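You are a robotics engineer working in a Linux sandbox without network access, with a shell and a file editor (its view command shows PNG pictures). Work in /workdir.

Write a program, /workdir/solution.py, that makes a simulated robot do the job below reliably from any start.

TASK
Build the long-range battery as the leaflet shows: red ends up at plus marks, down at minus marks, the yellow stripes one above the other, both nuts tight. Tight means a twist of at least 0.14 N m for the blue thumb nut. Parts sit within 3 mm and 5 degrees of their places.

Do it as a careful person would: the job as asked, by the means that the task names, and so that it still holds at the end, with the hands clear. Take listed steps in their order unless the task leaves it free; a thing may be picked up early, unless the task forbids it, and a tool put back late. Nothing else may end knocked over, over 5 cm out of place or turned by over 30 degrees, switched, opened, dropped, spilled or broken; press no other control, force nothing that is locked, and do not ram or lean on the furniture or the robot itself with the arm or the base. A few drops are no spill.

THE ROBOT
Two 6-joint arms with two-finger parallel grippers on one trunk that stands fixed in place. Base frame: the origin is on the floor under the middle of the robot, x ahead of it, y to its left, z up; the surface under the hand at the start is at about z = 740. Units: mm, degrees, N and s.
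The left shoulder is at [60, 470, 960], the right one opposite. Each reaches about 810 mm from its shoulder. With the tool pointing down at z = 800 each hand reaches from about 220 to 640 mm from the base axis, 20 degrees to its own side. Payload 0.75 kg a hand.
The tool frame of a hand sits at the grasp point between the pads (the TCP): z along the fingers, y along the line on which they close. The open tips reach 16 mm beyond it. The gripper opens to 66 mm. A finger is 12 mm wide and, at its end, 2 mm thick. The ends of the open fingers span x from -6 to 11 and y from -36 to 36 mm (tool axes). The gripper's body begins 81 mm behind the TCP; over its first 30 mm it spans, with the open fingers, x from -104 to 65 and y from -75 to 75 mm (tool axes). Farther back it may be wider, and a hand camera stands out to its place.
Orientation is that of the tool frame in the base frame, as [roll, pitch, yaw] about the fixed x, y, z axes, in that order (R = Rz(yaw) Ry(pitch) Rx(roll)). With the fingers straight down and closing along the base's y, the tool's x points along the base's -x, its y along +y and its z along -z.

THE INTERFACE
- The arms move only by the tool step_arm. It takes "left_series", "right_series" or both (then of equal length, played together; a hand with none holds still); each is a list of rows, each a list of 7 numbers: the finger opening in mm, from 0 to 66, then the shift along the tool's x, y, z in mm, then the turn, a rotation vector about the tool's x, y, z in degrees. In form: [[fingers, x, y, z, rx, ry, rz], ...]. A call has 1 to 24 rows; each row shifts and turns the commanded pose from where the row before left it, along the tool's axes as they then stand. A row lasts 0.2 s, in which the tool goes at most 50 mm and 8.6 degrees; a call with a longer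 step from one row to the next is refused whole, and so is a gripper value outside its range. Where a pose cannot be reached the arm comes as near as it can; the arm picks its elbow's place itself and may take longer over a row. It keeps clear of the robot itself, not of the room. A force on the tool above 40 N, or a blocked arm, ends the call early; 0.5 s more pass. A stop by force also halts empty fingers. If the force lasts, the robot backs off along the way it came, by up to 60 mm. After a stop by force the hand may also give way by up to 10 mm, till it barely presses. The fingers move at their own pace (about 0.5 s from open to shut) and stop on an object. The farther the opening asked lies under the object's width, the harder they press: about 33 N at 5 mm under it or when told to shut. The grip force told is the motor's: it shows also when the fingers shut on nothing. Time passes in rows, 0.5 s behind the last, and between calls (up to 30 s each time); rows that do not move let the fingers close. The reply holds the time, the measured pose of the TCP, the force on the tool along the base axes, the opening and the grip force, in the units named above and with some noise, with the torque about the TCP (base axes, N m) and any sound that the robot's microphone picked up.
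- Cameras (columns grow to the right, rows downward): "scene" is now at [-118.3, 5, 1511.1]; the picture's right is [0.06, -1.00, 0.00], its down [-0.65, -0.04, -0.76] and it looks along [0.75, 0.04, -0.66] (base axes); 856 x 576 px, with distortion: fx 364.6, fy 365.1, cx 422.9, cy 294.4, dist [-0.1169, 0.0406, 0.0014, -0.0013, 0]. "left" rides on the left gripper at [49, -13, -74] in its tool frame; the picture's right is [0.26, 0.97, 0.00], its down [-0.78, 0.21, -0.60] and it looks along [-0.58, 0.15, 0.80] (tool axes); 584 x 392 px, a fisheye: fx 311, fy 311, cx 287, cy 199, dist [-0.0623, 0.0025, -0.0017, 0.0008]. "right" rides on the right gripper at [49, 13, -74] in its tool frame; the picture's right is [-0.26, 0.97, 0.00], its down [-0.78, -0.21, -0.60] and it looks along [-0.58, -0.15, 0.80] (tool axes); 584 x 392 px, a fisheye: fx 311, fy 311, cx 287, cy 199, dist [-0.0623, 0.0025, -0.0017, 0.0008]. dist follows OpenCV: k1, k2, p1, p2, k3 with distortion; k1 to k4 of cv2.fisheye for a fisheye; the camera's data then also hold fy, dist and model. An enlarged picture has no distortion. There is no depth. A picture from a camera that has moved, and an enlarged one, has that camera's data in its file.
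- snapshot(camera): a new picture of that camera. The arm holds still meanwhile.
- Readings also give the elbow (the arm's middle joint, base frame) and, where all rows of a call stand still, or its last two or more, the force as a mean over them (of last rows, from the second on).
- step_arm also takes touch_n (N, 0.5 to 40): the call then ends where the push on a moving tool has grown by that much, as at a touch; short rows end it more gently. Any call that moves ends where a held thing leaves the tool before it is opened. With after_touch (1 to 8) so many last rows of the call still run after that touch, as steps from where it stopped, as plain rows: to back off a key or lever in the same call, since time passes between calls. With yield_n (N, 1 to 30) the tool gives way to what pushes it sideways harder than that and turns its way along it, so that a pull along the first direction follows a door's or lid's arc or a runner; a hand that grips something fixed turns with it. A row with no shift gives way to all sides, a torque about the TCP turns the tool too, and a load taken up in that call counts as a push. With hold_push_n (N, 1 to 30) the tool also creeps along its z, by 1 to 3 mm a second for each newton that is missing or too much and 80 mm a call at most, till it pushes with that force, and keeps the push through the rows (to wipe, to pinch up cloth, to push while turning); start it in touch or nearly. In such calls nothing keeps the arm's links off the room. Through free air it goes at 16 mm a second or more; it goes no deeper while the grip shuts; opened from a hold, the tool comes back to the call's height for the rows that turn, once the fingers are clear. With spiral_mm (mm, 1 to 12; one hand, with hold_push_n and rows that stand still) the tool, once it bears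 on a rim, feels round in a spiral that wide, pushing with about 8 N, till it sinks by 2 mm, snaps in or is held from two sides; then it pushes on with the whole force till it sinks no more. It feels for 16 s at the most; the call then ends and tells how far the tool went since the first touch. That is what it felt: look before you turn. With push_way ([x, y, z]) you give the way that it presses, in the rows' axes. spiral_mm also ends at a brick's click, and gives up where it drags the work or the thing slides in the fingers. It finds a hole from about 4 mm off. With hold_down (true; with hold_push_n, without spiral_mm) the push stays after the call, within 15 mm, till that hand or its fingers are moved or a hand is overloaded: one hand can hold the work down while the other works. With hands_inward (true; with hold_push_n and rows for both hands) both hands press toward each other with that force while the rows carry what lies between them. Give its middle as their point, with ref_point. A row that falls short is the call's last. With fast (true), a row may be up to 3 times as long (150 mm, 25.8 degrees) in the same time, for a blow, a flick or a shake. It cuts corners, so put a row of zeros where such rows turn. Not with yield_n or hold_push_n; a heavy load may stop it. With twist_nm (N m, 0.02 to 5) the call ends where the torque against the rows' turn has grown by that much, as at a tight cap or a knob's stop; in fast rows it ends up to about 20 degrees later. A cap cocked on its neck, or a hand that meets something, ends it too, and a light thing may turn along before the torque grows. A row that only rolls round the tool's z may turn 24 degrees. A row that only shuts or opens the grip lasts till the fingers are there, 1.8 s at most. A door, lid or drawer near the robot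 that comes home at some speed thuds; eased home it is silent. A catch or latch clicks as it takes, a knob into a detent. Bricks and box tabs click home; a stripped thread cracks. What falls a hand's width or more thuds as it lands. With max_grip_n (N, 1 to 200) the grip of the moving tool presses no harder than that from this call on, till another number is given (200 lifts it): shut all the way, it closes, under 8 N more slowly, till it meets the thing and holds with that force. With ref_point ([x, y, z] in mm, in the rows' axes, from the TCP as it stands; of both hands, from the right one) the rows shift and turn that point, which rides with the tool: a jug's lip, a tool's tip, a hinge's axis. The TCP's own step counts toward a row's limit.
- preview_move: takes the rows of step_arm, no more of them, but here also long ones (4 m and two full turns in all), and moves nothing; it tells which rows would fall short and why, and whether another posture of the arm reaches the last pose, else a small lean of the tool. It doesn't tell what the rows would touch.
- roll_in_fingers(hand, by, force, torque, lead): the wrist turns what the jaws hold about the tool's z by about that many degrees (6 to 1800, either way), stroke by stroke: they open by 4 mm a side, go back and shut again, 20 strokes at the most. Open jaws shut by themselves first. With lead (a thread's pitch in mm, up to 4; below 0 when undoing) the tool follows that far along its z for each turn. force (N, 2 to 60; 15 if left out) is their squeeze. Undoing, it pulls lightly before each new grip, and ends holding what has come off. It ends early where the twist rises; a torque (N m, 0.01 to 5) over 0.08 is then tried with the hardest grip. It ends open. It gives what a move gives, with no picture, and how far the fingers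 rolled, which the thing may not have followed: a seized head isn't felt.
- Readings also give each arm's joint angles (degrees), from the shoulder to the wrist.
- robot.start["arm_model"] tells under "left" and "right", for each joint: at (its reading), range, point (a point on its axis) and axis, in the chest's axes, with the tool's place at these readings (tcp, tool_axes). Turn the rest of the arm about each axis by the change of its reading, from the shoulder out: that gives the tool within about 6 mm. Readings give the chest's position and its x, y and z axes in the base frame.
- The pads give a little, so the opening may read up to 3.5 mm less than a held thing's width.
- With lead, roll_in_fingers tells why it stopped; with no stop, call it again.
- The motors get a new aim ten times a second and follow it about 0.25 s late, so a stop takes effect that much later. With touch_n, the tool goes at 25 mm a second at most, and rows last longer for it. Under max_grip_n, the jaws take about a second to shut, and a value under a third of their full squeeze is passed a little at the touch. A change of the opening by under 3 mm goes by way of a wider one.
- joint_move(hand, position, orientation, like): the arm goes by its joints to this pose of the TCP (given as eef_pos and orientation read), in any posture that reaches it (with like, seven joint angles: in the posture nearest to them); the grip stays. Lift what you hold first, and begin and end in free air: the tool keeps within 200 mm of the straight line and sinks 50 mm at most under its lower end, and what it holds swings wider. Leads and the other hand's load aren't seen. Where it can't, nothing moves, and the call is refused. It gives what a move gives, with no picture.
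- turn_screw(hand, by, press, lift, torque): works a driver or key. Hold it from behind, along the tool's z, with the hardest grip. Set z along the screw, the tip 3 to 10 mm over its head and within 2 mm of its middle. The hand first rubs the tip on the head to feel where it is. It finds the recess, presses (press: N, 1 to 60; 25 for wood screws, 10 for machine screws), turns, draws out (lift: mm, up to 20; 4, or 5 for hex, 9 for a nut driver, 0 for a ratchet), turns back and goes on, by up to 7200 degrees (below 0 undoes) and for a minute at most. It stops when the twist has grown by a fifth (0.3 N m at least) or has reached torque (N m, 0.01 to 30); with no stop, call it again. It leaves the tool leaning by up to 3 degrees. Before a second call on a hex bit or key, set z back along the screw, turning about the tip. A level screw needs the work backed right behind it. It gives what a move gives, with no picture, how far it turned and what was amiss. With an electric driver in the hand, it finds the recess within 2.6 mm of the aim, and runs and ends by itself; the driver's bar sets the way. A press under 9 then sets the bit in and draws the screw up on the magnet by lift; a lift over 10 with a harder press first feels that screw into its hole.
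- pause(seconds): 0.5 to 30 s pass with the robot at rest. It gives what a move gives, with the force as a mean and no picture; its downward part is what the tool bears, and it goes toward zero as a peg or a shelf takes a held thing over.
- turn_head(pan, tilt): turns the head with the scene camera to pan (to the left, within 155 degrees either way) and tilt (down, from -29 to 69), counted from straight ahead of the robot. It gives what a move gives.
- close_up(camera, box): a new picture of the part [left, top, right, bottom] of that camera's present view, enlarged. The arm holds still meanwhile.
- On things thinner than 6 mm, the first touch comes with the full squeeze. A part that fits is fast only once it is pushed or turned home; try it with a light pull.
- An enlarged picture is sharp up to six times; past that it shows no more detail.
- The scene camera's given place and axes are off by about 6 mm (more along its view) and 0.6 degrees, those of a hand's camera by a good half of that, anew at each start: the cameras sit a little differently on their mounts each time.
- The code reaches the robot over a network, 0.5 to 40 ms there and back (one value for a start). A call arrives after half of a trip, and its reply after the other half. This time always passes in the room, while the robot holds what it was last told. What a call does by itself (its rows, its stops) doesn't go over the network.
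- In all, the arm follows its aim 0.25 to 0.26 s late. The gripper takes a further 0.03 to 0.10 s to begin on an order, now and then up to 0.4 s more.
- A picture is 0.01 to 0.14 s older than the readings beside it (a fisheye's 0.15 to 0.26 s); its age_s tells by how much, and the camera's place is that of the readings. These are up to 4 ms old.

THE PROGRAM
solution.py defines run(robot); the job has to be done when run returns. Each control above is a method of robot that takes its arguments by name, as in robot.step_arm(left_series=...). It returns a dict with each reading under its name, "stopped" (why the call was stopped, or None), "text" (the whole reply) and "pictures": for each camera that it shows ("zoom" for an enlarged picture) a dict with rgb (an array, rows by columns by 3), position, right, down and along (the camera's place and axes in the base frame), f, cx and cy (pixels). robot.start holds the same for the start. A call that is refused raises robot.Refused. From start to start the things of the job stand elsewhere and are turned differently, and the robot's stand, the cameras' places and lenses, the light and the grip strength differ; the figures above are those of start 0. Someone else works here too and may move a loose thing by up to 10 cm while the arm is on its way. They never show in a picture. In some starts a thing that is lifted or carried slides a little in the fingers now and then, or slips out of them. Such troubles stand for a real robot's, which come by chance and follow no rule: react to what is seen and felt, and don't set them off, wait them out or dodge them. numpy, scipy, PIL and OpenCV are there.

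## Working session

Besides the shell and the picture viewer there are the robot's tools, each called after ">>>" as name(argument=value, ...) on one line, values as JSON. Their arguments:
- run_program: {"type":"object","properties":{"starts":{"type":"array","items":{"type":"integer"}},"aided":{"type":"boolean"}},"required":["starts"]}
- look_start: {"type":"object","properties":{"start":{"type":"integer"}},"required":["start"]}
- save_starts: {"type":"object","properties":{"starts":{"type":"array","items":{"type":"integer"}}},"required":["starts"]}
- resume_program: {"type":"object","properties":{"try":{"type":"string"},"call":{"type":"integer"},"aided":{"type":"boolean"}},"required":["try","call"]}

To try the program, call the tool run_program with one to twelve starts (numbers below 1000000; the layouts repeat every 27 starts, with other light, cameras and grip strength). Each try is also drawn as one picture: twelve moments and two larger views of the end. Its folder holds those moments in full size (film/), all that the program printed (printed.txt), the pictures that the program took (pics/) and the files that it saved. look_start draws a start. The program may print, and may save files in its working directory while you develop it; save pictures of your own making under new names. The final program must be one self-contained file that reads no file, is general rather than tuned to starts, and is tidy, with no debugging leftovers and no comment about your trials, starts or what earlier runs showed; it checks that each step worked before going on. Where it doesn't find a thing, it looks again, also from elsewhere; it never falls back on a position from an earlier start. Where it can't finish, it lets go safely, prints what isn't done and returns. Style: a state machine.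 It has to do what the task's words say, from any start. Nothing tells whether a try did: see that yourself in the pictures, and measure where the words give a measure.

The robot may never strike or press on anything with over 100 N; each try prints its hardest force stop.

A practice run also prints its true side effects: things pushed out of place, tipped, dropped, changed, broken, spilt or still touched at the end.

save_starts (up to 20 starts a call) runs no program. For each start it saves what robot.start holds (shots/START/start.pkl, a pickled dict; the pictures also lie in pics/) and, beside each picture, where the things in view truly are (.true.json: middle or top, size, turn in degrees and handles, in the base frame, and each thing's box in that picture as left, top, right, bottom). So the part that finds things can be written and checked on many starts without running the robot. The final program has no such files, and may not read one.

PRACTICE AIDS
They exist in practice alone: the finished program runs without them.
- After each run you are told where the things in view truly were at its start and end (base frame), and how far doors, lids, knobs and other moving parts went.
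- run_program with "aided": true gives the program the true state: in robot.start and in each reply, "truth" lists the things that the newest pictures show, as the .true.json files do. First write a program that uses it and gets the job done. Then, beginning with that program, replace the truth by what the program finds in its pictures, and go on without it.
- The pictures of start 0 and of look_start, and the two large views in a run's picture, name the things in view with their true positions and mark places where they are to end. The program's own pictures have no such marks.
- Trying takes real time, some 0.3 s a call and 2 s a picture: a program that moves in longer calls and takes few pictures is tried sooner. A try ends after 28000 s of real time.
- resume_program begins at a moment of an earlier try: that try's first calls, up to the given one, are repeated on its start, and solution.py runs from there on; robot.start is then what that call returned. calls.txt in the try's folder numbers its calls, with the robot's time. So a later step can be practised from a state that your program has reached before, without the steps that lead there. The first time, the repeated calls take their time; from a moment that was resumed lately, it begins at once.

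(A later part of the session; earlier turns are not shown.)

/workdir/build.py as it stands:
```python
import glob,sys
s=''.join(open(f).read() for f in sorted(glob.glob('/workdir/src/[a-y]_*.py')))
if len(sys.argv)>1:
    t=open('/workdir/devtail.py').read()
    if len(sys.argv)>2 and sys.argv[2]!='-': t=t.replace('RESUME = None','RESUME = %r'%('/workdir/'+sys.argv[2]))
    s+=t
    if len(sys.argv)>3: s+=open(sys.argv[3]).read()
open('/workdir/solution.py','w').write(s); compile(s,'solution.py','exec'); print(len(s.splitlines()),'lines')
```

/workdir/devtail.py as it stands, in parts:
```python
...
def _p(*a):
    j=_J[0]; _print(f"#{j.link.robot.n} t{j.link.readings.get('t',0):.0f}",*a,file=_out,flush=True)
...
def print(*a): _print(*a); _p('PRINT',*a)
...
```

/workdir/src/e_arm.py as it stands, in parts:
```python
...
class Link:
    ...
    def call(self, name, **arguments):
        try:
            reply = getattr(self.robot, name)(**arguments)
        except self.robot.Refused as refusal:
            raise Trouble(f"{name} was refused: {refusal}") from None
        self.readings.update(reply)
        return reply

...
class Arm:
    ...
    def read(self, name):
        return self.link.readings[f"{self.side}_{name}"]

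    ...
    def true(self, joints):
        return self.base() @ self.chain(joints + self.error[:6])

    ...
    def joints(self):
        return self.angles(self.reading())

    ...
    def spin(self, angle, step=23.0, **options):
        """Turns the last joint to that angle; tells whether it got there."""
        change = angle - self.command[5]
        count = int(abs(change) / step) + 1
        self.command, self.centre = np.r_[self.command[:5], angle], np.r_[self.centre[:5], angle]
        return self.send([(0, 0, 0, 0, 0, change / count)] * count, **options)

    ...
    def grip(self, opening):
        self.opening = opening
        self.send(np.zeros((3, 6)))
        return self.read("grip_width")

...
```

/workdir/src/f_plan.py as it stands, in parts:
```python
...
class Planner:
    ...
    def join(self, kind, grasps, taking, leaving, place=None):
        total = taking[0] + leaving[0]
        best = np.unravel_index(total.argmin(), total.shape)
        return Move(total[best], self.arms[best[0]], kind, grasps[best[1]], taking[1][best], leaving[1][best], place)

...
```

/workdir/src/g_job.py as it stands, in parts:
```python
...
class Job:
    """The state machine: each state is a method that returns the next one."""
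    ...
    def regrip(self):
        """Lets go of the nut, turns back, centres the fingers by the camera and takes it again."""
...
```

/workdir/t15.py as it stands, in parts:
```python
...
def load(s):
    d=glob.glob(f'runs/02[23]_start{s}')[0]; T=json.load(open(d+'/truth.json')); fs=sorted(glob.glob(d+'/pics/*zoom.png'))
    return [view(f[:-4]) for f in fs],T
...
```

```bash
cd /workdir && cat runs/024_start6/printed.txt | cut -c1-300 | tail -20; python3 - <<'E'
import pickle
f=open('runs/024_start6/log.pkl','rb')
while True:
    try: n,name,kw,r=pickle.load(f)
    except EOFError: break
    if n in (599,615,621,654): print(n,name,{k:(v if k!='left_series' and k!='right_series' else (len(v),v[0])) for k,v in kw.items()}); print(r['text'][:900]); print()
E
ls shots | head -3; ls shots/0/pics; python3 -c "
import json;d=json.load(open('/workdir/shots/0/pics/000_scene.true.json'));print(str(d)[:1500])"; ls runs/024_start6/*.pkl | tail -12
```

```text
red-up cell built in
red-up cell built in
red-up cell built in
red-down cell built in
red-down cell built in
red-down cell built in
lid built in
nut built in
nut run down by 2049 degrees
nut built in
nut run down by 2287 degrees
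nut tight after 2250 degrees
reach_nut: the holder is not where it was
nut tight after 2347 degrees
[np.float64(0.0), np.float64(0.0), np.float64(0.0), np.float64(0.0), np.float64(0.2), np.float64(0.0), np.float64(0.81), np.float64(0.89), np.float64(0.94)]
the battery is built
599 step_arm {'right_series': (23, [0.0, 0.0, 0.0, 0.0, 0.0, 0.0, 13.91304347826087]), 'twist_nm': 0.12}
t: 865.3
left_eef_pos: [299.1, 499.0, 994.4]
left_orientation: [179.7, -2.2, -173.6]
left_wrist_force: [0.2, -0.2, 0.2]
left_moment: [0.01, -0.01, 0.0]
left_grip_width: 54.2
left_finger_force: 0.0
left_joint angles: [-6.6, -19.4, 0.0, 122.6, -0.4, 79.0, -0.2]
left_elbow: [17.1, 464.9, 1263.0]
right_eef_pos: [263.2, -95.2, 842.2]
right_orientation: [179.9, 2.0, -5.1]
right_wrist_force: [-1.1, -0.9, -0.7]
right_moment: [0.02, 0.03, -0.16]
right_grip_width: 17.5
right_finger_force: 32.2
right_joint angles: [60.7, 24.8, 0.0, 98.8, 2.1, 57.4, -115.4]
right_elbow: [148.0, -313.0, 1207.0]
right joints allow a turn about the tool's z of: [290.0, -60.0]
chest position: [-0.1, 0.1, 959.9]
chest axes: [[1.0, 0.0, 0.0], [0.0, 1.0, 0.0], [0.0, 0.0, 1.0]]
head pan, tilt: [6.0, 52.0]
stopped in row 4 (right hand): the torque grew by the amount asked; the commanded pose is now the measured one

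615 step_arm {'left_series': (24, [0.0, 0.0, 0.0, 0.0, 0.0, 0.0, 4.791666666666667]), 'twist_nm': 0.2}
t: 902.7
left_eef_pos: [272.6, 13.0, 844.2]
left_orientation: [178.0, -1.2, 160.6]
left_wrist_force: [-0.7, 1.4, 0.1]
left_moment: [0.03, -0.04, 0.19]
left_grip_width: 17.5
left_finger_force: 32.7
left_joint angles: [65.2, 38.7, 0.0, 73.4, -0.5, 70.2, 46.0]
left_elbow: [157.9, 257.2, 1157.1]
right_eef_pos: [294.3, -497.4, 989.5]
right_orientation: [178.3, -0.5, 170.6]
right_wrist_force: [1.7, -0.8, -0.3]
right_moment: [0.0, -0.03, 0.03]
right_grip_width: 34.4
right_finger_force: 0.0
right_joint angles: [-8.2, -21.4, 0.0, 125.3, 1.8, 76.6, 0.7]
right_elbow: [6.8, -462.0, 1261.0]
left joints allow a turn about the tool's z of: [220.0, -130.0]
chest position: [-0.1, 0.1, 959.9]
chest axes: [[1.0, 0.0, 0.0], [0.0, 1.0, 0.0], [0.0, 0.0, 1.0]]
head pan, tilt: [6.0, 52.0]

621 step_arm {'left_series': (24, [0.0, 0.0, 0.0, 0.0, 0.0, 0.0, 4.791666666666667]), 'twist_nm': 0.2}
t: 915.0
left_eef_pos: [271.6, 14.9, 842.7]
left_orientation: [177.5, -0.6, -172.3]
left_wrist_force: [-0.3, 0.1, 0.0]
left_moment: [0.0, 0.01, -0.22]
left_grip_width: 15.7
left_finger_force: 32.9
left_joint angles: [65.1, 38.6, 0.0, 73.8, -0.1, 70.1, 72.8]
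left_elbow: [158.0, 257.9, 1157.1]
right_eef_pos: [294.2, -497.3, 989.6]
right_orientation: [178.3, -0.4, 170.6]
right_wrist_force: [1.2, -0.1, -0.5]
right_moment: [0.01, -0.03, 0.03]
right_grip_width: 34.4
right_finger_force: 0.1
right_joint angles: [-8.2, -21.5, 0.0, 125.3, 1.8, 76.6, 0.7]
right_elbow: [5.9, -461.9, 1261.2]
left joints allow a turn about the tool's z of: [240.0, -100.0]
chest position: [-0.1, 0.1, 959.9]
chest axes: [[1.0, 0.0, 0.0], [0.0, 1.0, 0.0], [0.0, 0.0, 1.0]]
head pan, tilt: [6.0, 52.0]
stopped in row 19 (left hand): the torque grew by the amount asked; the commanded pose is now the measured one

654 step_arm {'right_series': (24, [0.0, 0.0, 0.0, 0.0, 0.0, 0.0, 4.791666666666667]), 'twist_nm': 0.2}
t: 981.9
left_eef_pos: [298.3, 498.6, 993.5]
left_orientation: [179.6, -2.5, -173.9]
left_wrist_force: [0.2, 0.2, 0.2]
left_moment: [-0.02, -0.02, -0.07]
left_grip_width: 33.7
left_finger_force: 0.1
left_joint angles: [-6.4, -19.3, 0.0, 122.8, -0.5, 79.1, -0.3]
left_elbow: [17.0, 465.0, 1263.1]
right_eef_pos: [240.4, -86.4, 842.5]
right_orientation: [179.9, 1.4, -17.0]
right_wrist_force: [-1.0, -1.6, -0.1]
right_moment: [-0.02, -0.09, -0.28]
right_grip_width: 16.6
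right_finger_force: 33.0
right_joint angles: [64.2, 23.9, 0.0, 100.1, 1.6, 56.2, -99.8]
right_elbow: [136.9, -311.2, 1210.1]
right joints allow a turn about the tool's z of: [270.0, -70.0]
chest position: [-0.1, 0.1, 959.9]
chest axes: [[1.0, 0.0, 0.0], [0.0, 1.0, 0.0], [0.0, 0.0, 1.0]]
head pan, tilt: [6.0, 52.0]
stopped in row 15 (right hand): the torque grew by the amount asked; the commanded pose is now the measured one

0
1
10
000_left.json
000_left.png
000_left.true.json
000_right.json
000_right.png
000_right.true.json
000_scene.json
000_scene.png
000_scene.true.json
{'time_s': 0.0, 'things': [{'name': 'cell holder', 'centre': [559.0, 0.0, 784.0], 'size': [122.0, 76.0, 87.0], 'yaw': -148.0, 'tilt': 0, 'foot_top_z': [740.0, 827.0], 'box': [415, 308, 460, 362]}, {'name': 'teal cell', 'centre': [456.0, 40.0, 775.0], 'size': [21.0, 21.0, 70.0], 'yaw': -110.0, 'tilt': 0, 'foot_top_z': [740.0, 810.0], 'box': [416, 351, 425, 374]}, {'name': 'teal cell', 'centre': [320.0, -43.0, 780.0], 'size': [21.0, 21.0, 70.0], 'yaw': -125.0, 'tilt': 180, 'foot_top_z': [745.0, 815.0], 'box': [449, 398, 459, 420]}, {'name': 'teal cell', 'centre': [594.0, 200.0, 775.0], 'size': [21.0, 21.0, 70.0], 'yaw': 113.0, 'tilt': 0, 'foot_top_z': [740.0, 810.0], 'box': [362, 311, 372, 333]}, {'name': 'teal cell', 'centre': [369.0, 26.0, 780.0], 'size': [21.0, 21.0, 70.0], 'yaw': -125.0, 'tilt': 180, 'foot_top_z': [745.0, 815.0], 'box': [419, 379, 429, 401]}, {'name': 'teal cell', 'centre': [576.0, 271.0, 775.0], 'size': [21.0, 21.0, 70.0], 'yaw': -139.0, 'tilt': 0, 'foot_top_z': [740.0, 810.0], 'box': [338, 314, 346, 337]}, {'name': 'teal cell', 'centre': [400.0, 206.0, 780.0], 'size': [21.0, 21.0, 70.0], 'yaw': -61.0, 'tilt': 180, 'foot_top_z': [745.0, 815.0], 'box': [344, 365, 357, 386]}, {'name':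 'contact lid', 'centre': [563.0, 441.0, 751.0], 'size': [122.0, 76.0, 22.0], 'yaw': 102.0, 'tilt': 0, 'foot_top_z': [740.0, 762.0], 'box': [261, 322, 306, 347]}, {'name': 'blue thumb nut', 'centre': [459.0, -111.0, 747.0], 'size': [19.0, 19.0, 14.0], 'yaw': 9.0, 'tilt': 0, 'foo
runs/024_start6/s0541_run_down.pkl
runs/024_start6/s0601_reach_nut.pkl
runs/024_start6/s0609_tighten.pkl
runs/024_start6/s0623_reach_nut.pkl
runs/024_start6/s0630_recover.pkl
runs/024_start6/s0632_survey.pkl
runs/024_start6/s0638_choose.pkl
runs/024_start6/s0638_reach_nut.pkl
runs/024_start6/s0644_tighten.pkl
runs/024_start6/s0656_survey.pkl
runs/024_start6/s0661_choose.pkl
runs/024_start6/s0661_inspect.pkl
```

```bash
cd /workdir && cat > x1.py <<'E'
def _truth(job,tag):
    r=job.link.call('close_up',camera=job.arm.side,box=[200,150,420,300])
    th=r['truth']; th=th['things'] if isinstance(th,dict) and 'things' in th else th
    if isinstance(th,dict): th=[t for v in th.values() for t in (v['things'] if isinstance(v,dict) else v)]
    a=job.arm
    s=' '.join(f"{t['name'][-5:]}{[int(v) for v in t['centre']]}y{t['yaw']:.0f}t{t['tilt']}" for t in th if t['name'] in('cell holder','blue thumb nut','contact lid'))
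    _p(tag,f'j6 {a.joints[5]:.1f} cmd {a.command[5]:.1f} Mz',a.read('moment')[2],'F',a.read('wrist_force'),'g',a.read('grip_width'),s)
def _tighten(self):
    a=self.arm
    self.regrip(); _truth(self,'start')
    for k in range(14):
        a.spin(a.command[5]+10,5); _truth(self,'fw')
    self.regrip(); _truth(self,'start')
    for k in range(14):
        a.spin(a.command[5]+5,5); _truth(self,'fw')
    for k in range(8):
        a.spin(a.command[5]-1.5,5); _truth(self,'back')
    self.regrip(); _truth(self,'start')
    for k in range(8):
        a.spin(a.command[5]+3,5); _truth(self,'fw')
    a.grip(34); _truth(self,'open')
    return None
Job.tighten=_tighten
E
python3 build.py dev runs/024_start6/s0609_tighten.pkl x1.py
```

```text
1658 lines
```

>>> resume_program(try="024_start6", call=609, aided=true)

```text
start 6: the program ran to its end; ended at 1097 s after 291 calls; force stops 0; side effects: none; picture: runs/025_start6/film.png
truly, at the start (base frame, mm): cell holder middle [520.0, 78.0, 784.0], turned 178.0 degrees; teal cell middle [359.0, 95.0, 775.0], turned 127.0 degrees; teal cell middle [439.0, -115.0, 780.0], turned -54.0 degrees; teal cell middle [445.0, 155.0, 775.0], turned -176.0 degrees; teal cell middle [389.0, -47.0, 780.0], turned -54.0 degrees; teal cell middle [435.0, 361.0, 775.0], turned 20.0 degrees; teal cell middle [517.0, 217.0, 780.0], turned -92.0 degrees; contact lid middle [517.0, 482.0, 751.0], turned -5.0 degrees; blue thumb nut middle [528.0, -185.0, 747.0], turned 155.0 degrees; blue thumb nut middle [479.0, -307.0, 747.0], turned 35.0 degrees; cell rack middle [414.0, -81.0, 750.0], turned -54.0 degrees; cell rack middle [518.0, 259.0, 750.0], turned -92.0 degrees; leaflet middle [751.0, 70.0, 873.0],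 turned -103.0 degrees
truly, at the end (base frame, mm): cell holder middle [240.0, -26.0, 784.0], turned 56.0 degrees; teal cell middle [208.0, -35.0, 779.0], turned 64.0 degrees; teal cell middle [272.0, -18.0, 779.0], turned -33.0 degrees; teal cell middle [236.0, 7.0, 779.0], turned 90.0 degrees; teal cell middle [244.0, -59.0, 779.0], turned -49.0 degrees; teal cell middle [258.0, -38.0, 779.0], turned -59.0 degrees; teal cell middle [222.0, -14.0, 779.0], turned 177.0 degrees; contact lid middle [240.0, -26.0, 825.0], turned 56.0 degrees; blue thumb nut middle [205.0, -62.0, 827.0], turned -89.0 degrees; blue thumb nut middle [259.0, 20.0, 827.0], turned 129.0 degrees; cell rack middle [412.0, -83.0, 750.0], turned -55.0 degrees; flight stack plate middle [403.0, -698.0, 751.0], turned -87.0 degrees; cell rack middle [517.0, 259.0, 750.0], turned -92.0 degrees; blue motor arm middle [405.0, -781.0, 760.0], turned 4.0 degrees; red motor arm middle [400.0, -853.0, 760.0], turned 2.0 degrees
_tighten: the holder is not where it was
_tighten: the holder is not where it was
```

```bash
cd /workdir; grep -v "see sight" runs/025_start6/dev.txt | cut -c1-210 | head -130
```

```text
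#6 t894   grip 17.5 at [269.8   7.8 842.2]
#7 t894 start j6 -159.7 cmd -160.0 Mz 0.0 F [1.1, -2.5, 1.8] g 17.5 older[274, -43, 784]y87t0 t lid[274, -43, 825]y87t0 b nut[262, -91, 827]y-60t0 b nut[267, 6, 827]y-5t0
#9 t895 fw j6 -150.6 cmd -150.0 Mz 0.18 F [1.8, -4.6, 3.4] g 17.5 older[274, -43, 784]y87t0 t lid[274, -43, 825]y87t0 b nut[262, -91, 827]y-60t0 b nut[267, 6, 827]y-14t0
#11 t896 fw j6 -140.8 cmd -140.0 Mz 0.16 F [0.5, 0.4, 0.7] g 17.5 older[274, -43, 784]y87t0 t lid[274, -43, 825]y87t0 b nut[262, -91, 827]y-60t0 b nut[267, 7, 827]y-24t0
#13 t897 fw j6 -130.8 cmd -130.0 Mz 0.25 F [-1.2, 2.2, -0.4] g 17.5 older[274, -43, 784]y87t0 t lid[274, -43, 825]y87t0 b nut[262, -91, 827]y-60t0 b nut[267, 7, 827]y-34t0
#15 t898 fw j6 -120.9 cmd -120.0 Mz 0.27 F [-1.2, 0.3, -1.0] g 17.5 older[274, -43, 784]y87t0 t lid[274, -42, 825]y87t0 b nut[262, -91, 827]y-61t0 b nut[268, 7, 827]y-43t0
#17 t900 fw j6 -111.1 cmd -110.0 Mz 0.25 F [-0.7, 2.8, 0.7] g 17.5 older[274, -42, 784]y86t0 t lid[274, -42, 825]y86t0 b nut[261, -91, 827]y-61t0 b nut[268, 7, 827]y-53t0
#19 t901 fw j6 -100.8 cmd -100.0 Mz 0.27 F [-1.2, 3.6, 0.2] g 17.5 older[274, -42, 784]y86t0 t lid[274, -42, 825]y86t0 b nut[261, -91, 827]y-61t0 b nut[268, 7, 827]y-63t0
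#21 t902 fw j6 -91.1 cmd -90.0 Mz 0.28 F [-0.1, 0.5, -0.2] g 17.5 older[273, -42, 784]y86t0 t lid[273, -42, 825]y86t0 b nut[261, -90, 827]y-61t0 b nut[268, 7, 827]y-72t0
#23 t903 fw j6 -80.8 cmd -80.0 Mz 0.22 F [-0.8, 0.1, -0.2] g 17.5 older[269, -43, 784]y80t0 t lid[269, -43, 825]y80t0 b nut[251, -89, 827]y-67t0 b nut[268, 7, 827]y-81t0
#25 t904 fw j6 -70.8 cmd -70.0 Mz 0.2 F [-1.2, 1.7, 0.4] g 17.6 older[269, -43, 784]y80t0 t lid[268, -42, 825]y80t0 b nut[251, -89, 827]y-67t0 b nut[268, 7, 827]y-82t0
#27 t906 fw j6 -60.9 cmd -60.0 Mz 0.19 F [0.6, -3.2, -0.6] g 17.5 older[269, -43, 784]y80t0 t lid[268, -42, 825]y80t0 b nut[251, -89, 827]y-67t0 b nut[268, 7, 827]y-82t0
#29 t907 fw j6 -50.9 cmd -50.0 Mz 0.23 F [-1.4, 3.0, -0.3] g 17.3 older[268, -42, 784]y80t0 t lid[268, -42, 825]y80t0 b nut[251, -89, 827]y-67t0 b nut[268, 7, 827]y-82t0
#31 t908 fw j6 -40.7 cmd -40.0 Mz 0.2 F [-2.3, 2.9, -0.2] g 17.5 older[268, -42, 784]y80t0 t lid[268, -42, 825]y80t0 b nut[251, -89, 827]y-67t0 b nut[268, 8, 827]y-83t0
#33 t909 fw j6 -30.8 cmd -30.0 Mz 0.28 F [2.2, -4.1, 1.9] g 17.5 older[268, -42, 784]y80t0 t lid[268, -42, 825]y80t0 b nut[251, -89, 827]y-67t0 b nut[268, 7, 827]y-84t0
#35 t910 fw j6 -20.7 cmd -20.0 Mz 0.17 F [1.1, -2.5, 1.6] g 17.5 older[268, -42, 784]y80t0 t lid[268, -42, 825]y80t0 b nut[251, -89, 827]y-67t0 b nut[268, 7, 827]y-85t0
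#40 t916   grip 17.6 at [270.6   8.6 841.2]
#41 t916 start j6 -159.9 cmd -160.0 Mz 0.01 F [1.2, -1.4, 0.3] g 17.6 older[268, -42, 784]y80t0 t lid[268, -42, 825]y80t0 b nut[251, -89, 827]y-67t0 b nut[268, 8, 827]y-85t0
#43 t917 fw j6 -155.7 cmd -155.0 Mz 0.16 F [0.9, -1.2, 0.0] g 17.6 older[268, -42, 784]y80t0 t lid[268, -42, 825]y80t0 b nut[251, -89, 827]y-67t0 b nut[268, 8, 827]y-85t0
#45 t918 fw j6 -150.7 cmd -150.0 Mz 0.1 F [2.0, -4.6, 0.4] g 17.5 older[268, -42, 784]y80t0 t lid[268, -42, 825]y80t0 b nut[251, -89, 827]y-67t0 b nut[268, 8, 827]y-85t0
#47 t919 fw j6 -145.7 cmd -145.0 Mz 0.21 F [1.7, -5.0, 0.5] g 17.5 older[268, -42, 784]y80t0 t lid[268, -42, 825]y80t0 b nut[251, -89, 827]y-67t0 b nut[268, 8, 827]y-85t0
#49 t920 fw j6 -141.0 cmd -140.0 Mz 0.2 F [0.2, 0.0, 0.9] g 17.3 older[268, -42, 784]y80t0 t lid[268, -42, 825]y80t0 b nut[251, -89, 827]y-67t0 b nut[268, 8, 827]y-85t0
#51 t921 fw j6 -135.7 cmd -135.0 Mz 0.12 F [-0.9, 0.6, -1.0] g 17.3 older[268, -42, 784]y79t0 t lid[268, -42, 825]y79t0 b nut[250, -88, 827]y-68t0 b nut[268, 8, 827]y-86t0
#53 t922 fw j6 -131.1 cmd -130.0 Mz 0.23 F [0.3, 0.1, 0.9] g 17.3 older[268, -42, 784]y79t0 t lid[268, -42, 825]y79t0 b nut[250, -88, 827]y-68t0 b nut[269, 8, 827]y-87t0
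#55 t923 fw j6 -126.1 cmd -125.0 Mz 0.23 F [-0.1, 0.0, -0.2] g 17.5 older[268, -42, 784]y79t0 t lid[268, -41, 825]y79t0 b nut[250, -88, 827]y-69t0 b nut[269, 8, 827]y-87t0
#57 t924 fw j6 -120.8 cmd -120.0 Mz 0.28 F [-1.5, 1.6, 0.1] g 17.5 older[268, -41, 784]y78t0 t lid[268, -41, 825]y78t0 b nut[248, -87, 827]y-69t0 b nut[269, 9, 827]y-89t0
#59 t925 fw j6 -116.2 cmd -115.0 Mz 0.29 F [-1.6, 1.7, 0.5] g 17.5 older[267, -40, 784]y76t0 t lid[267, -40, 825]y76t0 b nut[246, -86, 827]y-71t0 b nut[270, 9, 827]y-91t0
#61 t926 fw j6 -111.0 cmd -110.0 Mz 0.19 F [-0.6, 2.8, 0.4] g 17.5 older[265, -39, 784]y73t0 t lid[265, -39, 825]y73t0 b nut[241, -84, 827]y-75t0 b nut[271, 10, 827]y-95t0
#63 t927 fw j6 -105.8 cmd -105.0 Mz 0.28 F [1.6, -1.2, -0.9] g 17.3 older[262, -40, 784]y69t0 t lid[262, -39, 825]y69t0 b nut[236, -82, 827]y-78t0 b nut[271, 9, 827]y-99t0
#65 t928 fw j6 -100.7 cmd -100.0 Mz 0.23 F [1.3, -4.0, -0.4] g 17.3 older[259, -39, 784]y66t0 t lid[259, -39, 825]y66t0 b nut[231, -80, 827]y-81t0 b nut[271, 9, 827]y-102t0
#67 t929 fw j6 -95.6 cmd -95.0 Mz 0.15 F [1.2, -2.1, -0.1] g 17.3 older[259, -39, 784]y66t0 t lid[259, -39, 825]y66t0 b nut[231, -80, 827]y-81t0 b nut[271, 9, 827]y-102t0
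#69 t930 fw j6 -90.8 cmd -90.0 Mz 0.19 F [-0.7, 0.2, 0.4] g 17.1 older[259, -39, 784]y66t0 t lid[259, -39, 825]y66t0 b nut[231, -80, 827]y-81t0 b nut[271, 9, 827]y-102t0
#71 t931 back j6 -90.8 cmd -91.5 Mz -0.14 F [0.5, -0.2, 0.2] g 17.1 older[259, -39, 784]y66t0 t lid[259, -39, 825]y66t0 b nut[231, -80, 827]y-81t0 b nut[271, 9, 827]y-102t0
#73 t932 back j6 -92.8 cmd -93.0 Mz -0.08 F [-2.9, 3.0, 0.7] g 16.9 older[259, -39, 784]y66t0 t lid[259, -39, 825]y66t0 b nut[231, -80, 827]y-81t0 b nut[270, 10, 827]y-101t0
#75 t932 back j6 -93.7 cmd -94.5 Mz -0.18 F [1.1, -0.3, 1.5] g 16.9 older[259, -39, 784]y66t0 t lid[259, -39, 825]y66t0 b nut[231, -80, 827]y-81t0 b nut[270, 10, 827]y-101t0
#77 t933 back j6 -95.1 cmd -96.0 Mz -0.19 F [-2.6, 4.4, 1.8] g 16.9 older[259, -39, 784]y66t0 t lid[259, -39, 825]y67t0 b nut[231, -80, 827]y-80t0 b nut[270, 10, 827]y-101t0
#79 t934 back j6 -97.1 cmd -97.5 Mz -0.17 F [-1.1, 1.8, -0.5] g 16.9 older[258, -39, 784]y67t0 t lid[258, -39, 825]y67t0 b nut[231, -81, 827]y-80t0 b nut[269, 10, 827]y-99t0
#81 t935 back j6 -98.2 cmd -99.0 Mz -0.23 F [1.1, -0.6, 0.7] g 16.9 older[258, -39, 784]y67t0 t lid[258, -39, 825]y67t0 b nut[231, -81, 827]y-79t0 b nut[269, 10, 827]y-98t0
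#83 t936 back j6 -100.0 cmd -100.5 Mz -0.25 F [0.4, 0.4, 0.6] g 16.9 older[258, -39, 784]y67t0 t lid[258, -39, 825]y68t0 b nut[231, -81, 827]y-79t0 b nut[269, 10, 827]y-97t0
#85 t936 back j6 -101.2 cmd -102.0 Mz -0.23 F [0.7, -0.9, -0.5] g 16.9 older[258, -39, 784]y67t0 t lid[258, -39, 825]y68t0 b nut[231, -81, 827]y-79t0 b nut[269, 10, 827]y-95t0
#89 t940 PRINT _tighten: the holder is not where it was
#89 t940 STATE recover left
#91 t943 STATE survey left
#96 t951   holder [260.3 -38. ] 68 [('rack', 415, -82), ('rack', 520, 263), ('nut', 320, 12)]
#96 t951 STATE choose left
#96 t951   move nut right c1 [ 531.5 -184.5  740. ] [30. 65. 50.  2. 65. 62.] -> [277.2 -88.5 821.1] [  60.   37.   86.    2.   57. -167.] [-49.   9.]
#96 t951 STATE reach_nut left
#106 t969   grip 17.5 at [271.2  12.2 841.4]
#107 t969 start j6 -159.9 cmd -160.0 Mz -0.03 F [-0.7, 1.5, -0.2] g 17.5 older[258, -39, 784]y67t0 t lid[258, -39, 825]y68t0 b nut[231, -81, 827]y-79t0 b nut[269, 10, 827]y-95t0
#109 t970 fw j6 -150.6 cmd -150.0 Mz 0.3 F [-1.1, 1.8, -0.5] g 17.5 older[258, -39, 784]y67t0 t lid[258, -39, 825]y67t0 b nut[231, -81, 827]y-80t0 b nut[269, 10, 827]y-100t0
#111 t972 fw j6 -140.7 cmd -140.0 Mz 0.21 F [-1.0, 1.7, -0.1] g 17.6 older[258, -39, 784]y67t0 t lid[258, -39, 825]y67t0 b nut[231, -81, 827]y-80t0 b nut[269, 10, 827]y-100t0
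#113 t973 fw j6 -130.8 cmd -130.0 Mz 0.22 F [-1.2, 3.5, -0.3] g 17.5 older[258, -39, 784]y67t0 t lid[258, -39, 825]y67t0 b nut[231, -81, 827]y-80t0 b nut[269, 10, 827]y-100t0
#115 t974 fw j6 -120.9 cmd -120.0 Mz 0.21 F [-3.3, 5.9, 0.6] g 17.3 older[258, -39, 784]y67t0 t lid[258, -39, 825]y67t0 b nut[230, -80, 827]y-80t0 b nut[269, 10, 827]y-101t0
#117 t975 fw j6 -110.4 cmd -110.0 Mz 0.2 F [-0.7, 3.3, -0.5] g 17.5 older[258, -39, 784]y67t0 t lid[258, -39, 825]y67t0 b nut[230, -80, 827]y-80t0 b nut[269, 10, 827]y-101t0
#119 t976 fw j6 -100.9 cmd -100.0 Mz 0.28 F [-0.7, 1.9, -0.8] g 17.6 older[258, -39, 784]y67t0 t lid[258, -39, 825]y67t0 b nut[230, -80, 827]y-80t0 b nut[269, 10, 827]y-102t0
#121 t978 fw j6 -90.7 cmd -90.0 Mz 0.18 F [-0.5, 0.2, 0.2] g 17.6 older[258, -39, 784]y67t0 t lid[258, -39, 825]y67t0 b nut[230, -80, 827]y-80t0 b nut[269, 10, 827]y-102t0
#123 t979 fw j6 -80.5 cmd -80.0 Mz 0.26 F [0.0, -1.1, -0.6] g 17.3 older[258, -39, 784]y67t0 t lid[258, -39, 825]y67t0 b nut[230, -80, 827]y-80t0 b nut[269, 10, 827]y-102t0
#125 t980 fw j6 -70.8 cmd -70.0 Mz 0.24 F [1.9, -1.7, 1.4] g 17.3 older[257, -39, 784]y67t0 t lid[257, -39, 825]y67t0 b nut[229, -80, 827]y-80t0 b nut[268, 10, 827]y-103t0
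#127 t981 fw j6 -60.9 cmd -60.0 Mz 0.19 F [1.9, -2.6, 2.9] g 17.3 older[250, -37, 784]y60t0 t lid[250, -37, 825]y60t0 b nut[217, -75, 827]y-87t0 b nut[267, 10, 827]y-110t0
#129 t982 fw j6 -51.2 cmd -50.0 Mz 0.26 F [0.6, -3.9, 1.0] g 17.5 older[247, -35, 784]y57t0 t lid[247, -35, 825]y57t0 b nut[213, -71, 827]y-90t0 b nut[267, 11, 827]y-113t0
#131 t984 fw j6 -40.8 cmd -40.0 Mz 0.27 F [-0.4, 1.4, 0.8] g 17.6 older[246, -33, 784]y54t0 t lid[246, -33, 825]y54t0 b nut[210, -68, 827]y-93t0 b nut[267, 12, 827]y-116t0
#133 t985 fw j6 -30.6 cmd -30.0 Mz 0.13 F [-1.0, -0.8, 0.0] g 17.6 older[246, -33, 784]y54t0 t lid[246, -33, 825]y54t0 b nut[210, -68, 827]y-93t0 b nut[267, 12, 827]y-116t0
#135 t986 fw j6 -21.0 cmd -20.0 Mz 0.22 F [-3.0, 4.1, -0.1] g 17.3 older[246, -33, 784]y54t0 t lid[246, -33, 825]y54t0 b nut[210, -68, 827]y-93t0 b nut[267, 12, 827]y-116t0
#139 t990 PRINT _tighten: the holder is not where it was
#139 t990 STATE recover left
#141 t994 STATE survey left
#146 t1002   holder [248.3 -32.3] 55 [('rack', 415, -82), ('rack', 520, 263), ('nut', 318, 14)]
#146 t1002 STATE choose left
#146 t1002   move nut right c1 [ 531.5 -184.5  740. ] [30. 65. 50.  2. 65. 62.] -> [277.2 -88.5 821.1] [  60.   37.   86.    2.   57. -167.] [-49.   9.]
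#146 t1002 STATE reach_nut left
#168 t1028   grip 17.5 at [269.2  15.6 840.2]
#169 t1028 start j6 -159.8 cmd -160.0 Mz -0.09 F [3.3, -3.9, 0.3] g 17.5 older[246, -33, 784]y54t0 t lid[246, -33, 825]y55t0 b nut[210, -68, 827]y-93t0 b nut[267, 12, 827]y-116t0
#171 t1030 fw j6 -150.9 cmd -150.0 Mz 0.27 F [-0.1, 1.6, 0.2] g 17.3 older[246, -34, 784]y54t0 t lid[246, -34, 825]y54t0 b nut[210, -68, 827]y-93t0 b nut[267, 11, 827]y-117t0
#173 t1031 fw j6 -140.8 cmd -140.0 Mz 0.2 F [2.4, -2.3, 0.1] g 17.5 older[246, -34, 784]y54t0 t lid[246, -34, 825]y54t0 b nut[209, -68, 827]y-93t0 b nut[267, 11, 827]y-118t0
#175 t1032 fw j6 -131.0 cmd -130.0 Mz 0.19 F [0.1, -0.5, -0.5] g 17.5 older[246, -34, 784]y53t0 t lid[246, -34, 825]y53t0 b nut[209, -68, 827]y-94t0 b nut[268, 10, 827]y-119t0
#177 t1033 fw j6 -120.6 cmd -120.0 Mz 0.16 F [-1.7, 4.2, -0.1] g 17.5 older[245, -33, 784]y54t0 t lid[245, -33, 825]y54t0 b nut[209, -68, 827]y-93t0 b nut[266, 12, 827]y-118t0
#179 t1034 fw j6 -110.9 cmd -110.0 Mz 0.25 F [-0.3, 0.9, 0.7] g 17.5 older[245, -33, 784]y54t0 t lid[245, -33, 825]y54t0 b nut[209, -67, 827]y-93t0 b nut[266, 12, 827]y-118t0
#181 t1036 fw j6 -101.0 cmd -100.0 Mz 0.21 F [1.7, -1.3, 0.5] g 17.3 older[245, -33, 784]y54t0 t lid[244, -33, 825]y54t0 b nut[208, -68, 827]y-93t0 b nut[266, 12, 827]y-118t0
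#183 t1037 fw j6 -90.9 cmd -90.0 Mz 0.27 F [-1.0, 3.4, -0.6] g 17.5 older[244, -32, 784]y55t0 t lid[244, -32, 825]y55t0 b nut[208, -67, 827]y-92t0 b nut[265, 13, 827]y-118t0
#185 t1038 fw j6 -80.8 cmd -80.0 Mz 0.11 F [2.5, -3.6, -0.2] g 17.5 older[242, -32, 784]y51t0 t lid[242, -32, 825]y51t1 b nut[204, -64, 827]y-96t0 b nut[266, 12, 827]y-126t0
#187 t1039 fw j6 -70.5 cmd -70.0 Mz 0.15 F [3.3, -5.9, -0.3] g 17.5 older[242, -32, 784]y51t0 t lid[242, -31, 825]y51t1 b nut[204, -64, 827]y-96t0 b nut[265, 13, 827]y-136t0
#189 t1040 fw j6 -60.7 cmd -60.0 Mz 0.15 F [3.2, -6.6, 0.0] g 17.5 older[242, -31, 784]y52t0 t lid[242, -31, 825]y51t1 b nut[204, -64, 827]y-95t0 b nut[265, 13, 827]y-146t0
#191 t1042 fw j6 -50.7 cmd -50.0 Mz 0.16 F [2.4, -4.3, -0.3] g 17.6 older[241, -30, 784]y53t0 t lid[241, -30, 825]y52t0 b nut[204, -63, 827]y-94t0 b nut[264, 15, 827]y-155t0
#193 t1043 fw j6 -40.8 cmd -40.0 Mz 0.18 F [2.6, -4.4, 0.7] g 17.6 older[241, -30, 784]y53t0 t lid[241, -30, 825]y52t0 b nut[204, -63, 827]y-94t0 b nut[264, 15, 827]y-159t0
#195 t1044 fw j6 -30.5 cmd -30.0 Mz 0.16 F [0.3, -1.0, 0.0] g 17.6 older[241, -29, 784]y53t0 t lid[241, -29, 825]y52t0 b nut[204, -63, 827]y-93t0 b nut[264, 15, 827]y-169t0
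#197 t1045 fw j6 -20.6 cmd -20.0 Mz 0.15 F [-0.3, -0.5, 0.4] g 17.5 older[241, -29, 784]y53t0 t lid[241, -29, 825]y52t0 b nut[204, -63, 827]y-93t0 b nut[264, 16, 827]y-173t0
#206 t1054   grip 17.6 at [265.5  18.5 840.2]
#207 t1054 start j6 -159.6 cmd -160.0 Mz 0.0 F [1.7, -4.2, -0.4] g 17.6 older[241, -29, 784]y53t0 t lid[241, -28, 825]y53t0 b nut[204, -63, 827]y-92t0 b nut[263, 16, 827]y-172t0
#209 t1054 fw j6 -155.5 cmd -155.0 Mz 0.19 F [1.7, -5.0, -0.2] g 17.6 older[241, -29, 784]y53t0 t lid[241, -28, 825]y53t0 b nut[204, -63, 827]y-92t0 b nut[263, 16, 827]y-176t0
#211 t1055 fw j6 -150.9 cmd -150.0 Mz 0.18 F [2.9, -5.5, 0.0] g 17.6 older[241, -29, 784]y53t0 t lid[241, -28, 825]y53t0 b nut[204, -63, 827]y-92t0 b nut[263, 16, 827]y180t0
#213 t1056 fw j6 -145.8 cmd -145.0 Mz 0.17 F [1.0, -1.1, 0.6] g 17.6 older[241, -28, 784]y54t0 t lid[241, -28, 825]y53t0 b nut[204, -63, 827]y-92t0 b nut[263, 16, 827]y175t0
#215 t1057 fw j6 -140.7 cmd -140.0 Mz 0.13 F [0.2, -0.6, -0.4] g 17.5 older[241, -28, 784]y54t0 t lid[241, -28, 825]y53t0 b nut[204, -62, 827]y-91t0 b nut[262, 17, 827]y175t0
#217 t1058 fw j6 -135.5 cmd -135.0 Mz 0.15 F [3.1, -5.6, 0.2] g 17.5 older[241, -28, 784]y54t0 t lid[241, -28, 825]y53t0 b nut[204, -62, 827]y-91t0 b nut[262, 17, 827]y173t0
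#219 t1059 fw j6 -130.5 cmd -130.0 Mz 0.17 F [0.4, -0.4, 0.2] g 17.5 older[240, -28, 784]y54t0 t lid[241, -28, 825]y54t0 b nut[204, -62, 827]y-91t0 b nut[262, 17, 827]y169t0
#221 t1060 fw j6 -125.5 cmd -125.0 Mz 0.16 F [0.0, -1.0, 0.1] g 17.5 older[241, -28, 784]y54t0 t lid[241, -28, 825]y54t0 b nut[204, -62, 827]y-91t0 b nut[262, 17, 827]y164t0
#223 t1061 fw j6 -120.3 cmd -120.0 Mz 0.18 F [0.1, -0.8, 0.5] g 17.5 older[240, -28, 784]y54t0 t lid[241, -27, 825]y54t0 b nut[204, -62, 827]y-91t0 b nut[262, 17, 827]y160t0
#225 t1062 fw j6 -115.6 cmd -115.0 Mz 0.17 F [0.7, -1.3, 0.2] g 17.5 older[240, -28, 784]y54t0 t lid[241, -27, 825]y54t0 b nut[204, -62, 827]y-91t0 b nut[262, 17, 827]y155t0
#227 t1063 fw j6 -110.6 cmd -110.0 Mz 0.14 F [3.3, -5.5, 0.2] g 17.5 older[241, -28, 784]y54t0 t lid[241, -27, 825]y54t0 b nut[205, -62, 827]y-91t0 b nut[262, 17, 827]y150t0
#229 t1064 fw j6 -105.9 cmd -105.0 Mz 0.18 F [1.0, -2.5, 0.5] g 17.5 older[241, -27, 784]y54t0 t lid[241, -27, 825]y54t0 b nut[205, -62, 827]y-91t0 b nut[262, 18, 827]y146t0
#231 t1065 fw j6 -100.9 cmd -100.0 Mz 0.2 F [0.5, -1.6, -0.2] g 17.5 older[240, -27, 784]y54t0 t lid[241, -27, 825]y54t0 b nut[204, -62, 827]y-91t0 b nut[262, 18, 827]y141t0
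#233 t1066 fw j6 -95.8 cmd -95.0 Mz 0.18 F [1.1, -2.0, -0.5] g 17.5 older[240, -27, 784]y54t0 t lid[240, -27, 825]y54t0 b nut[204, -62, 827]y-91t0 b nut[262, 18, 827]y135t0
#235 t1067 fw j6 -90.7 cmd -90.0 Mz 0.2 F [3.3, -5.6, 0.2] g 17.5 older[240, -27, 784]y54t0 t lid[240, -27, 825]y54t0 b nut[204, -62, 827]y-91t0 b nut[262, 18, 827]y130t0
#237 t1068 back j6 -91.3 cmd -91.5 Mz -0.13 F [2.4, -3.4, 0.4] g 17.5 older[240, -27, 784]y54t0 t lid[240, -27, 825]y54t0 b nut[204, -62, 827]y-91t0 b nut[261, 18, 827]y131t0
#239 t1069 back j6 -92.6 cmd -93.0 Mz -0.14 F [0.4, -1.6, -0.4] g 17.5 older[240, -27, 784]y55t0 t lid[240, -27, 825]y54t0 b nut[205, -62, 827]y-91t0 b nut[261, 18, 827]y132t0
#241 t1070 back j6 -93.8 cmd -94.5 Mz -0.18 F [4.5, -5.6, 0.0] g 17.5 older[240, -27, 784]y55t0 t lid[240, -27, 825]y54t0 b nut[205, -62, 827]y-90t0 b nut[261, 18, 827]y133t0
#243 t1070 back j6 -95.7 cmd -96.0 Mz -0.08 F [-1.8, 2.4, -0.1] g 17.5 older[240, -27, 784]y56t0 t lid[240, -27, 825]y55t0 b nut[205, -62, 827]y-90t0 b nut[260, 19, 827]y135t0
#245 t1071 back j6 -96.9 cmd -97.5 Mz -0.2 F [1.2, 0.1, 0.2] g 17.5 older[240, -27, 784]y56t0 t lid[240, -27, 825]y55t0 b nut[205, -62, 827]y-89t0 b nut[260, 19, 827]y135t0
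#247 t1072 back j6 -98.7 cmd -99.0 Mz -0.13 F [0.3, 1.6, 0.1] g 17.5 older[240, -27, 784]y56t0 t lid[240, -27, 825]y56t0 b nut[205, -63, 827]y-89t0 b nut[260, 19, 827]y135t0
#249 t1073 back j6 -100.0 cmd -100.5 Mz -0.26 F [0.0, 1.5, 0.3] g 17.5 older[239, -27, 784]y56t0 t lid[240, -27, 825]y56t0 b nut[205, -63, 827]y-89t0 b nut[259, 19, 827]y136t0
#251 t1074 back j6 -101.8 cmd -102.0 Mz -0.28 F [0.3, 1.7, -0.4] g 17.5 older[240, -27, 784]y56t0 t lid[240, -27, 825]y56t0 b nut[205, -63, 827]y-89t0 b nut[259, 18, 827]y136t0
#272 t1089   grip 17.5 at [261.3  20.2 844.5]
#273 t1089 start j6 -159.8 cmd -160.0 Mz -0.04 F [-0.7, 1.0, -0.3] g 17.5 older[239, -27, 784]y57t0 t lid[239, -27, 825]y56t0 b nut[205, -63, 827]y-88t0 b nut[259, 19, 827]y137t0
#275 t1090 fw j6 -157.6 cmd -157.0 Mz 0.17 F [0.5, -0.9, 0.4] g 17.5 older[240, -27, 784]y56t0 t lid[240, -27, 825]y56t0 b nut[205, -63, 827]y-88t0 b nut[259, 19, 827]y135t0
#277 t1091 fw j6 -154.6 cmd -154.0 Mz 0.2 F [0.7, -2.7, -0.5] g 17.5 older[240, -27, 784]y56t0 t lid[240, -27, 825]y56t0 b nut[205, -63, 827]y-89t0 b nut[259, 19, 827]y132t0
#279 t1092 fw j6 -151.6 cmd -151.0 Mz 0.21 F [0.2, -1.1, 1.0] g 17.6 older[240, -26, 784]y56t0 t lid[240, -26, 825]y56t0 b nut[205, -62, 827]y-88t0 b nut[259, 19, 827]y129t0
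#281 t1093 fw j6 -148.8 cmd -148.0 Mz 0.17 F [0.5, -2.3, 0.3] g 17.5 older[240, -26, 784]y56t0 t lid[240, -26, 825]y56t0 b nut[205, -62, 827]y-89t0 b nut[259, 19, 827]y129t0
#283 t1094 fw j6 -145.6 cmd -145.0 Mz 0.2 F [-0.6, -2.0, -0.6] g 17.5 older[240, -26, 784]y56t0 t lid[240, -26, 825]y56t0 b nut[205, -62, 827]y-89t0 b nut[259, 19, 827]y129t0
#285 t1094 fw j6 -142.6 cmd -142.0 Mz 0.13 F [0.4, -2.7, 0.4] g 17.5 older[240, -26, 784]y56t0 t lid[240, -26, 825]y56t0 b nut[205, -62, 827]y-89t0 b nut[259, 19, 827]y129t0
#287 t1095 fw j6 -139.5 cmd -139.0 Mz 0.14 F [-0.4, 1.0, 0.0] g 17.5 older[240, -26, 784]y56t0 t lid[240, -26, 825]y56t0 b nut[205, -62, 827]y-89t0 b nut[259, 19, 827]y129t0
#289 t1096 fw j6 -136.6 cmd -136.0 Mz 0.18 F [-0.6, 1.4, -0.8] g 17.5 older[240, -26, 784]y56t0 t lid[240, -26, 825]y56t0 b nut[205, -62, 827]y-89t0 b nut[259, 20, 827]y129t0
#291 t1097 open j6 -136.5 cmd -136.0 Mz 0.07 F [-0.8, 0.5, -1.5] g 34.4 older[240, -26, 784]y56t0 t lid[240, -26, 825]y56t0 b nut[205, -62, 827]y-89t0 b nut[259, 20, 827]y129t0
```

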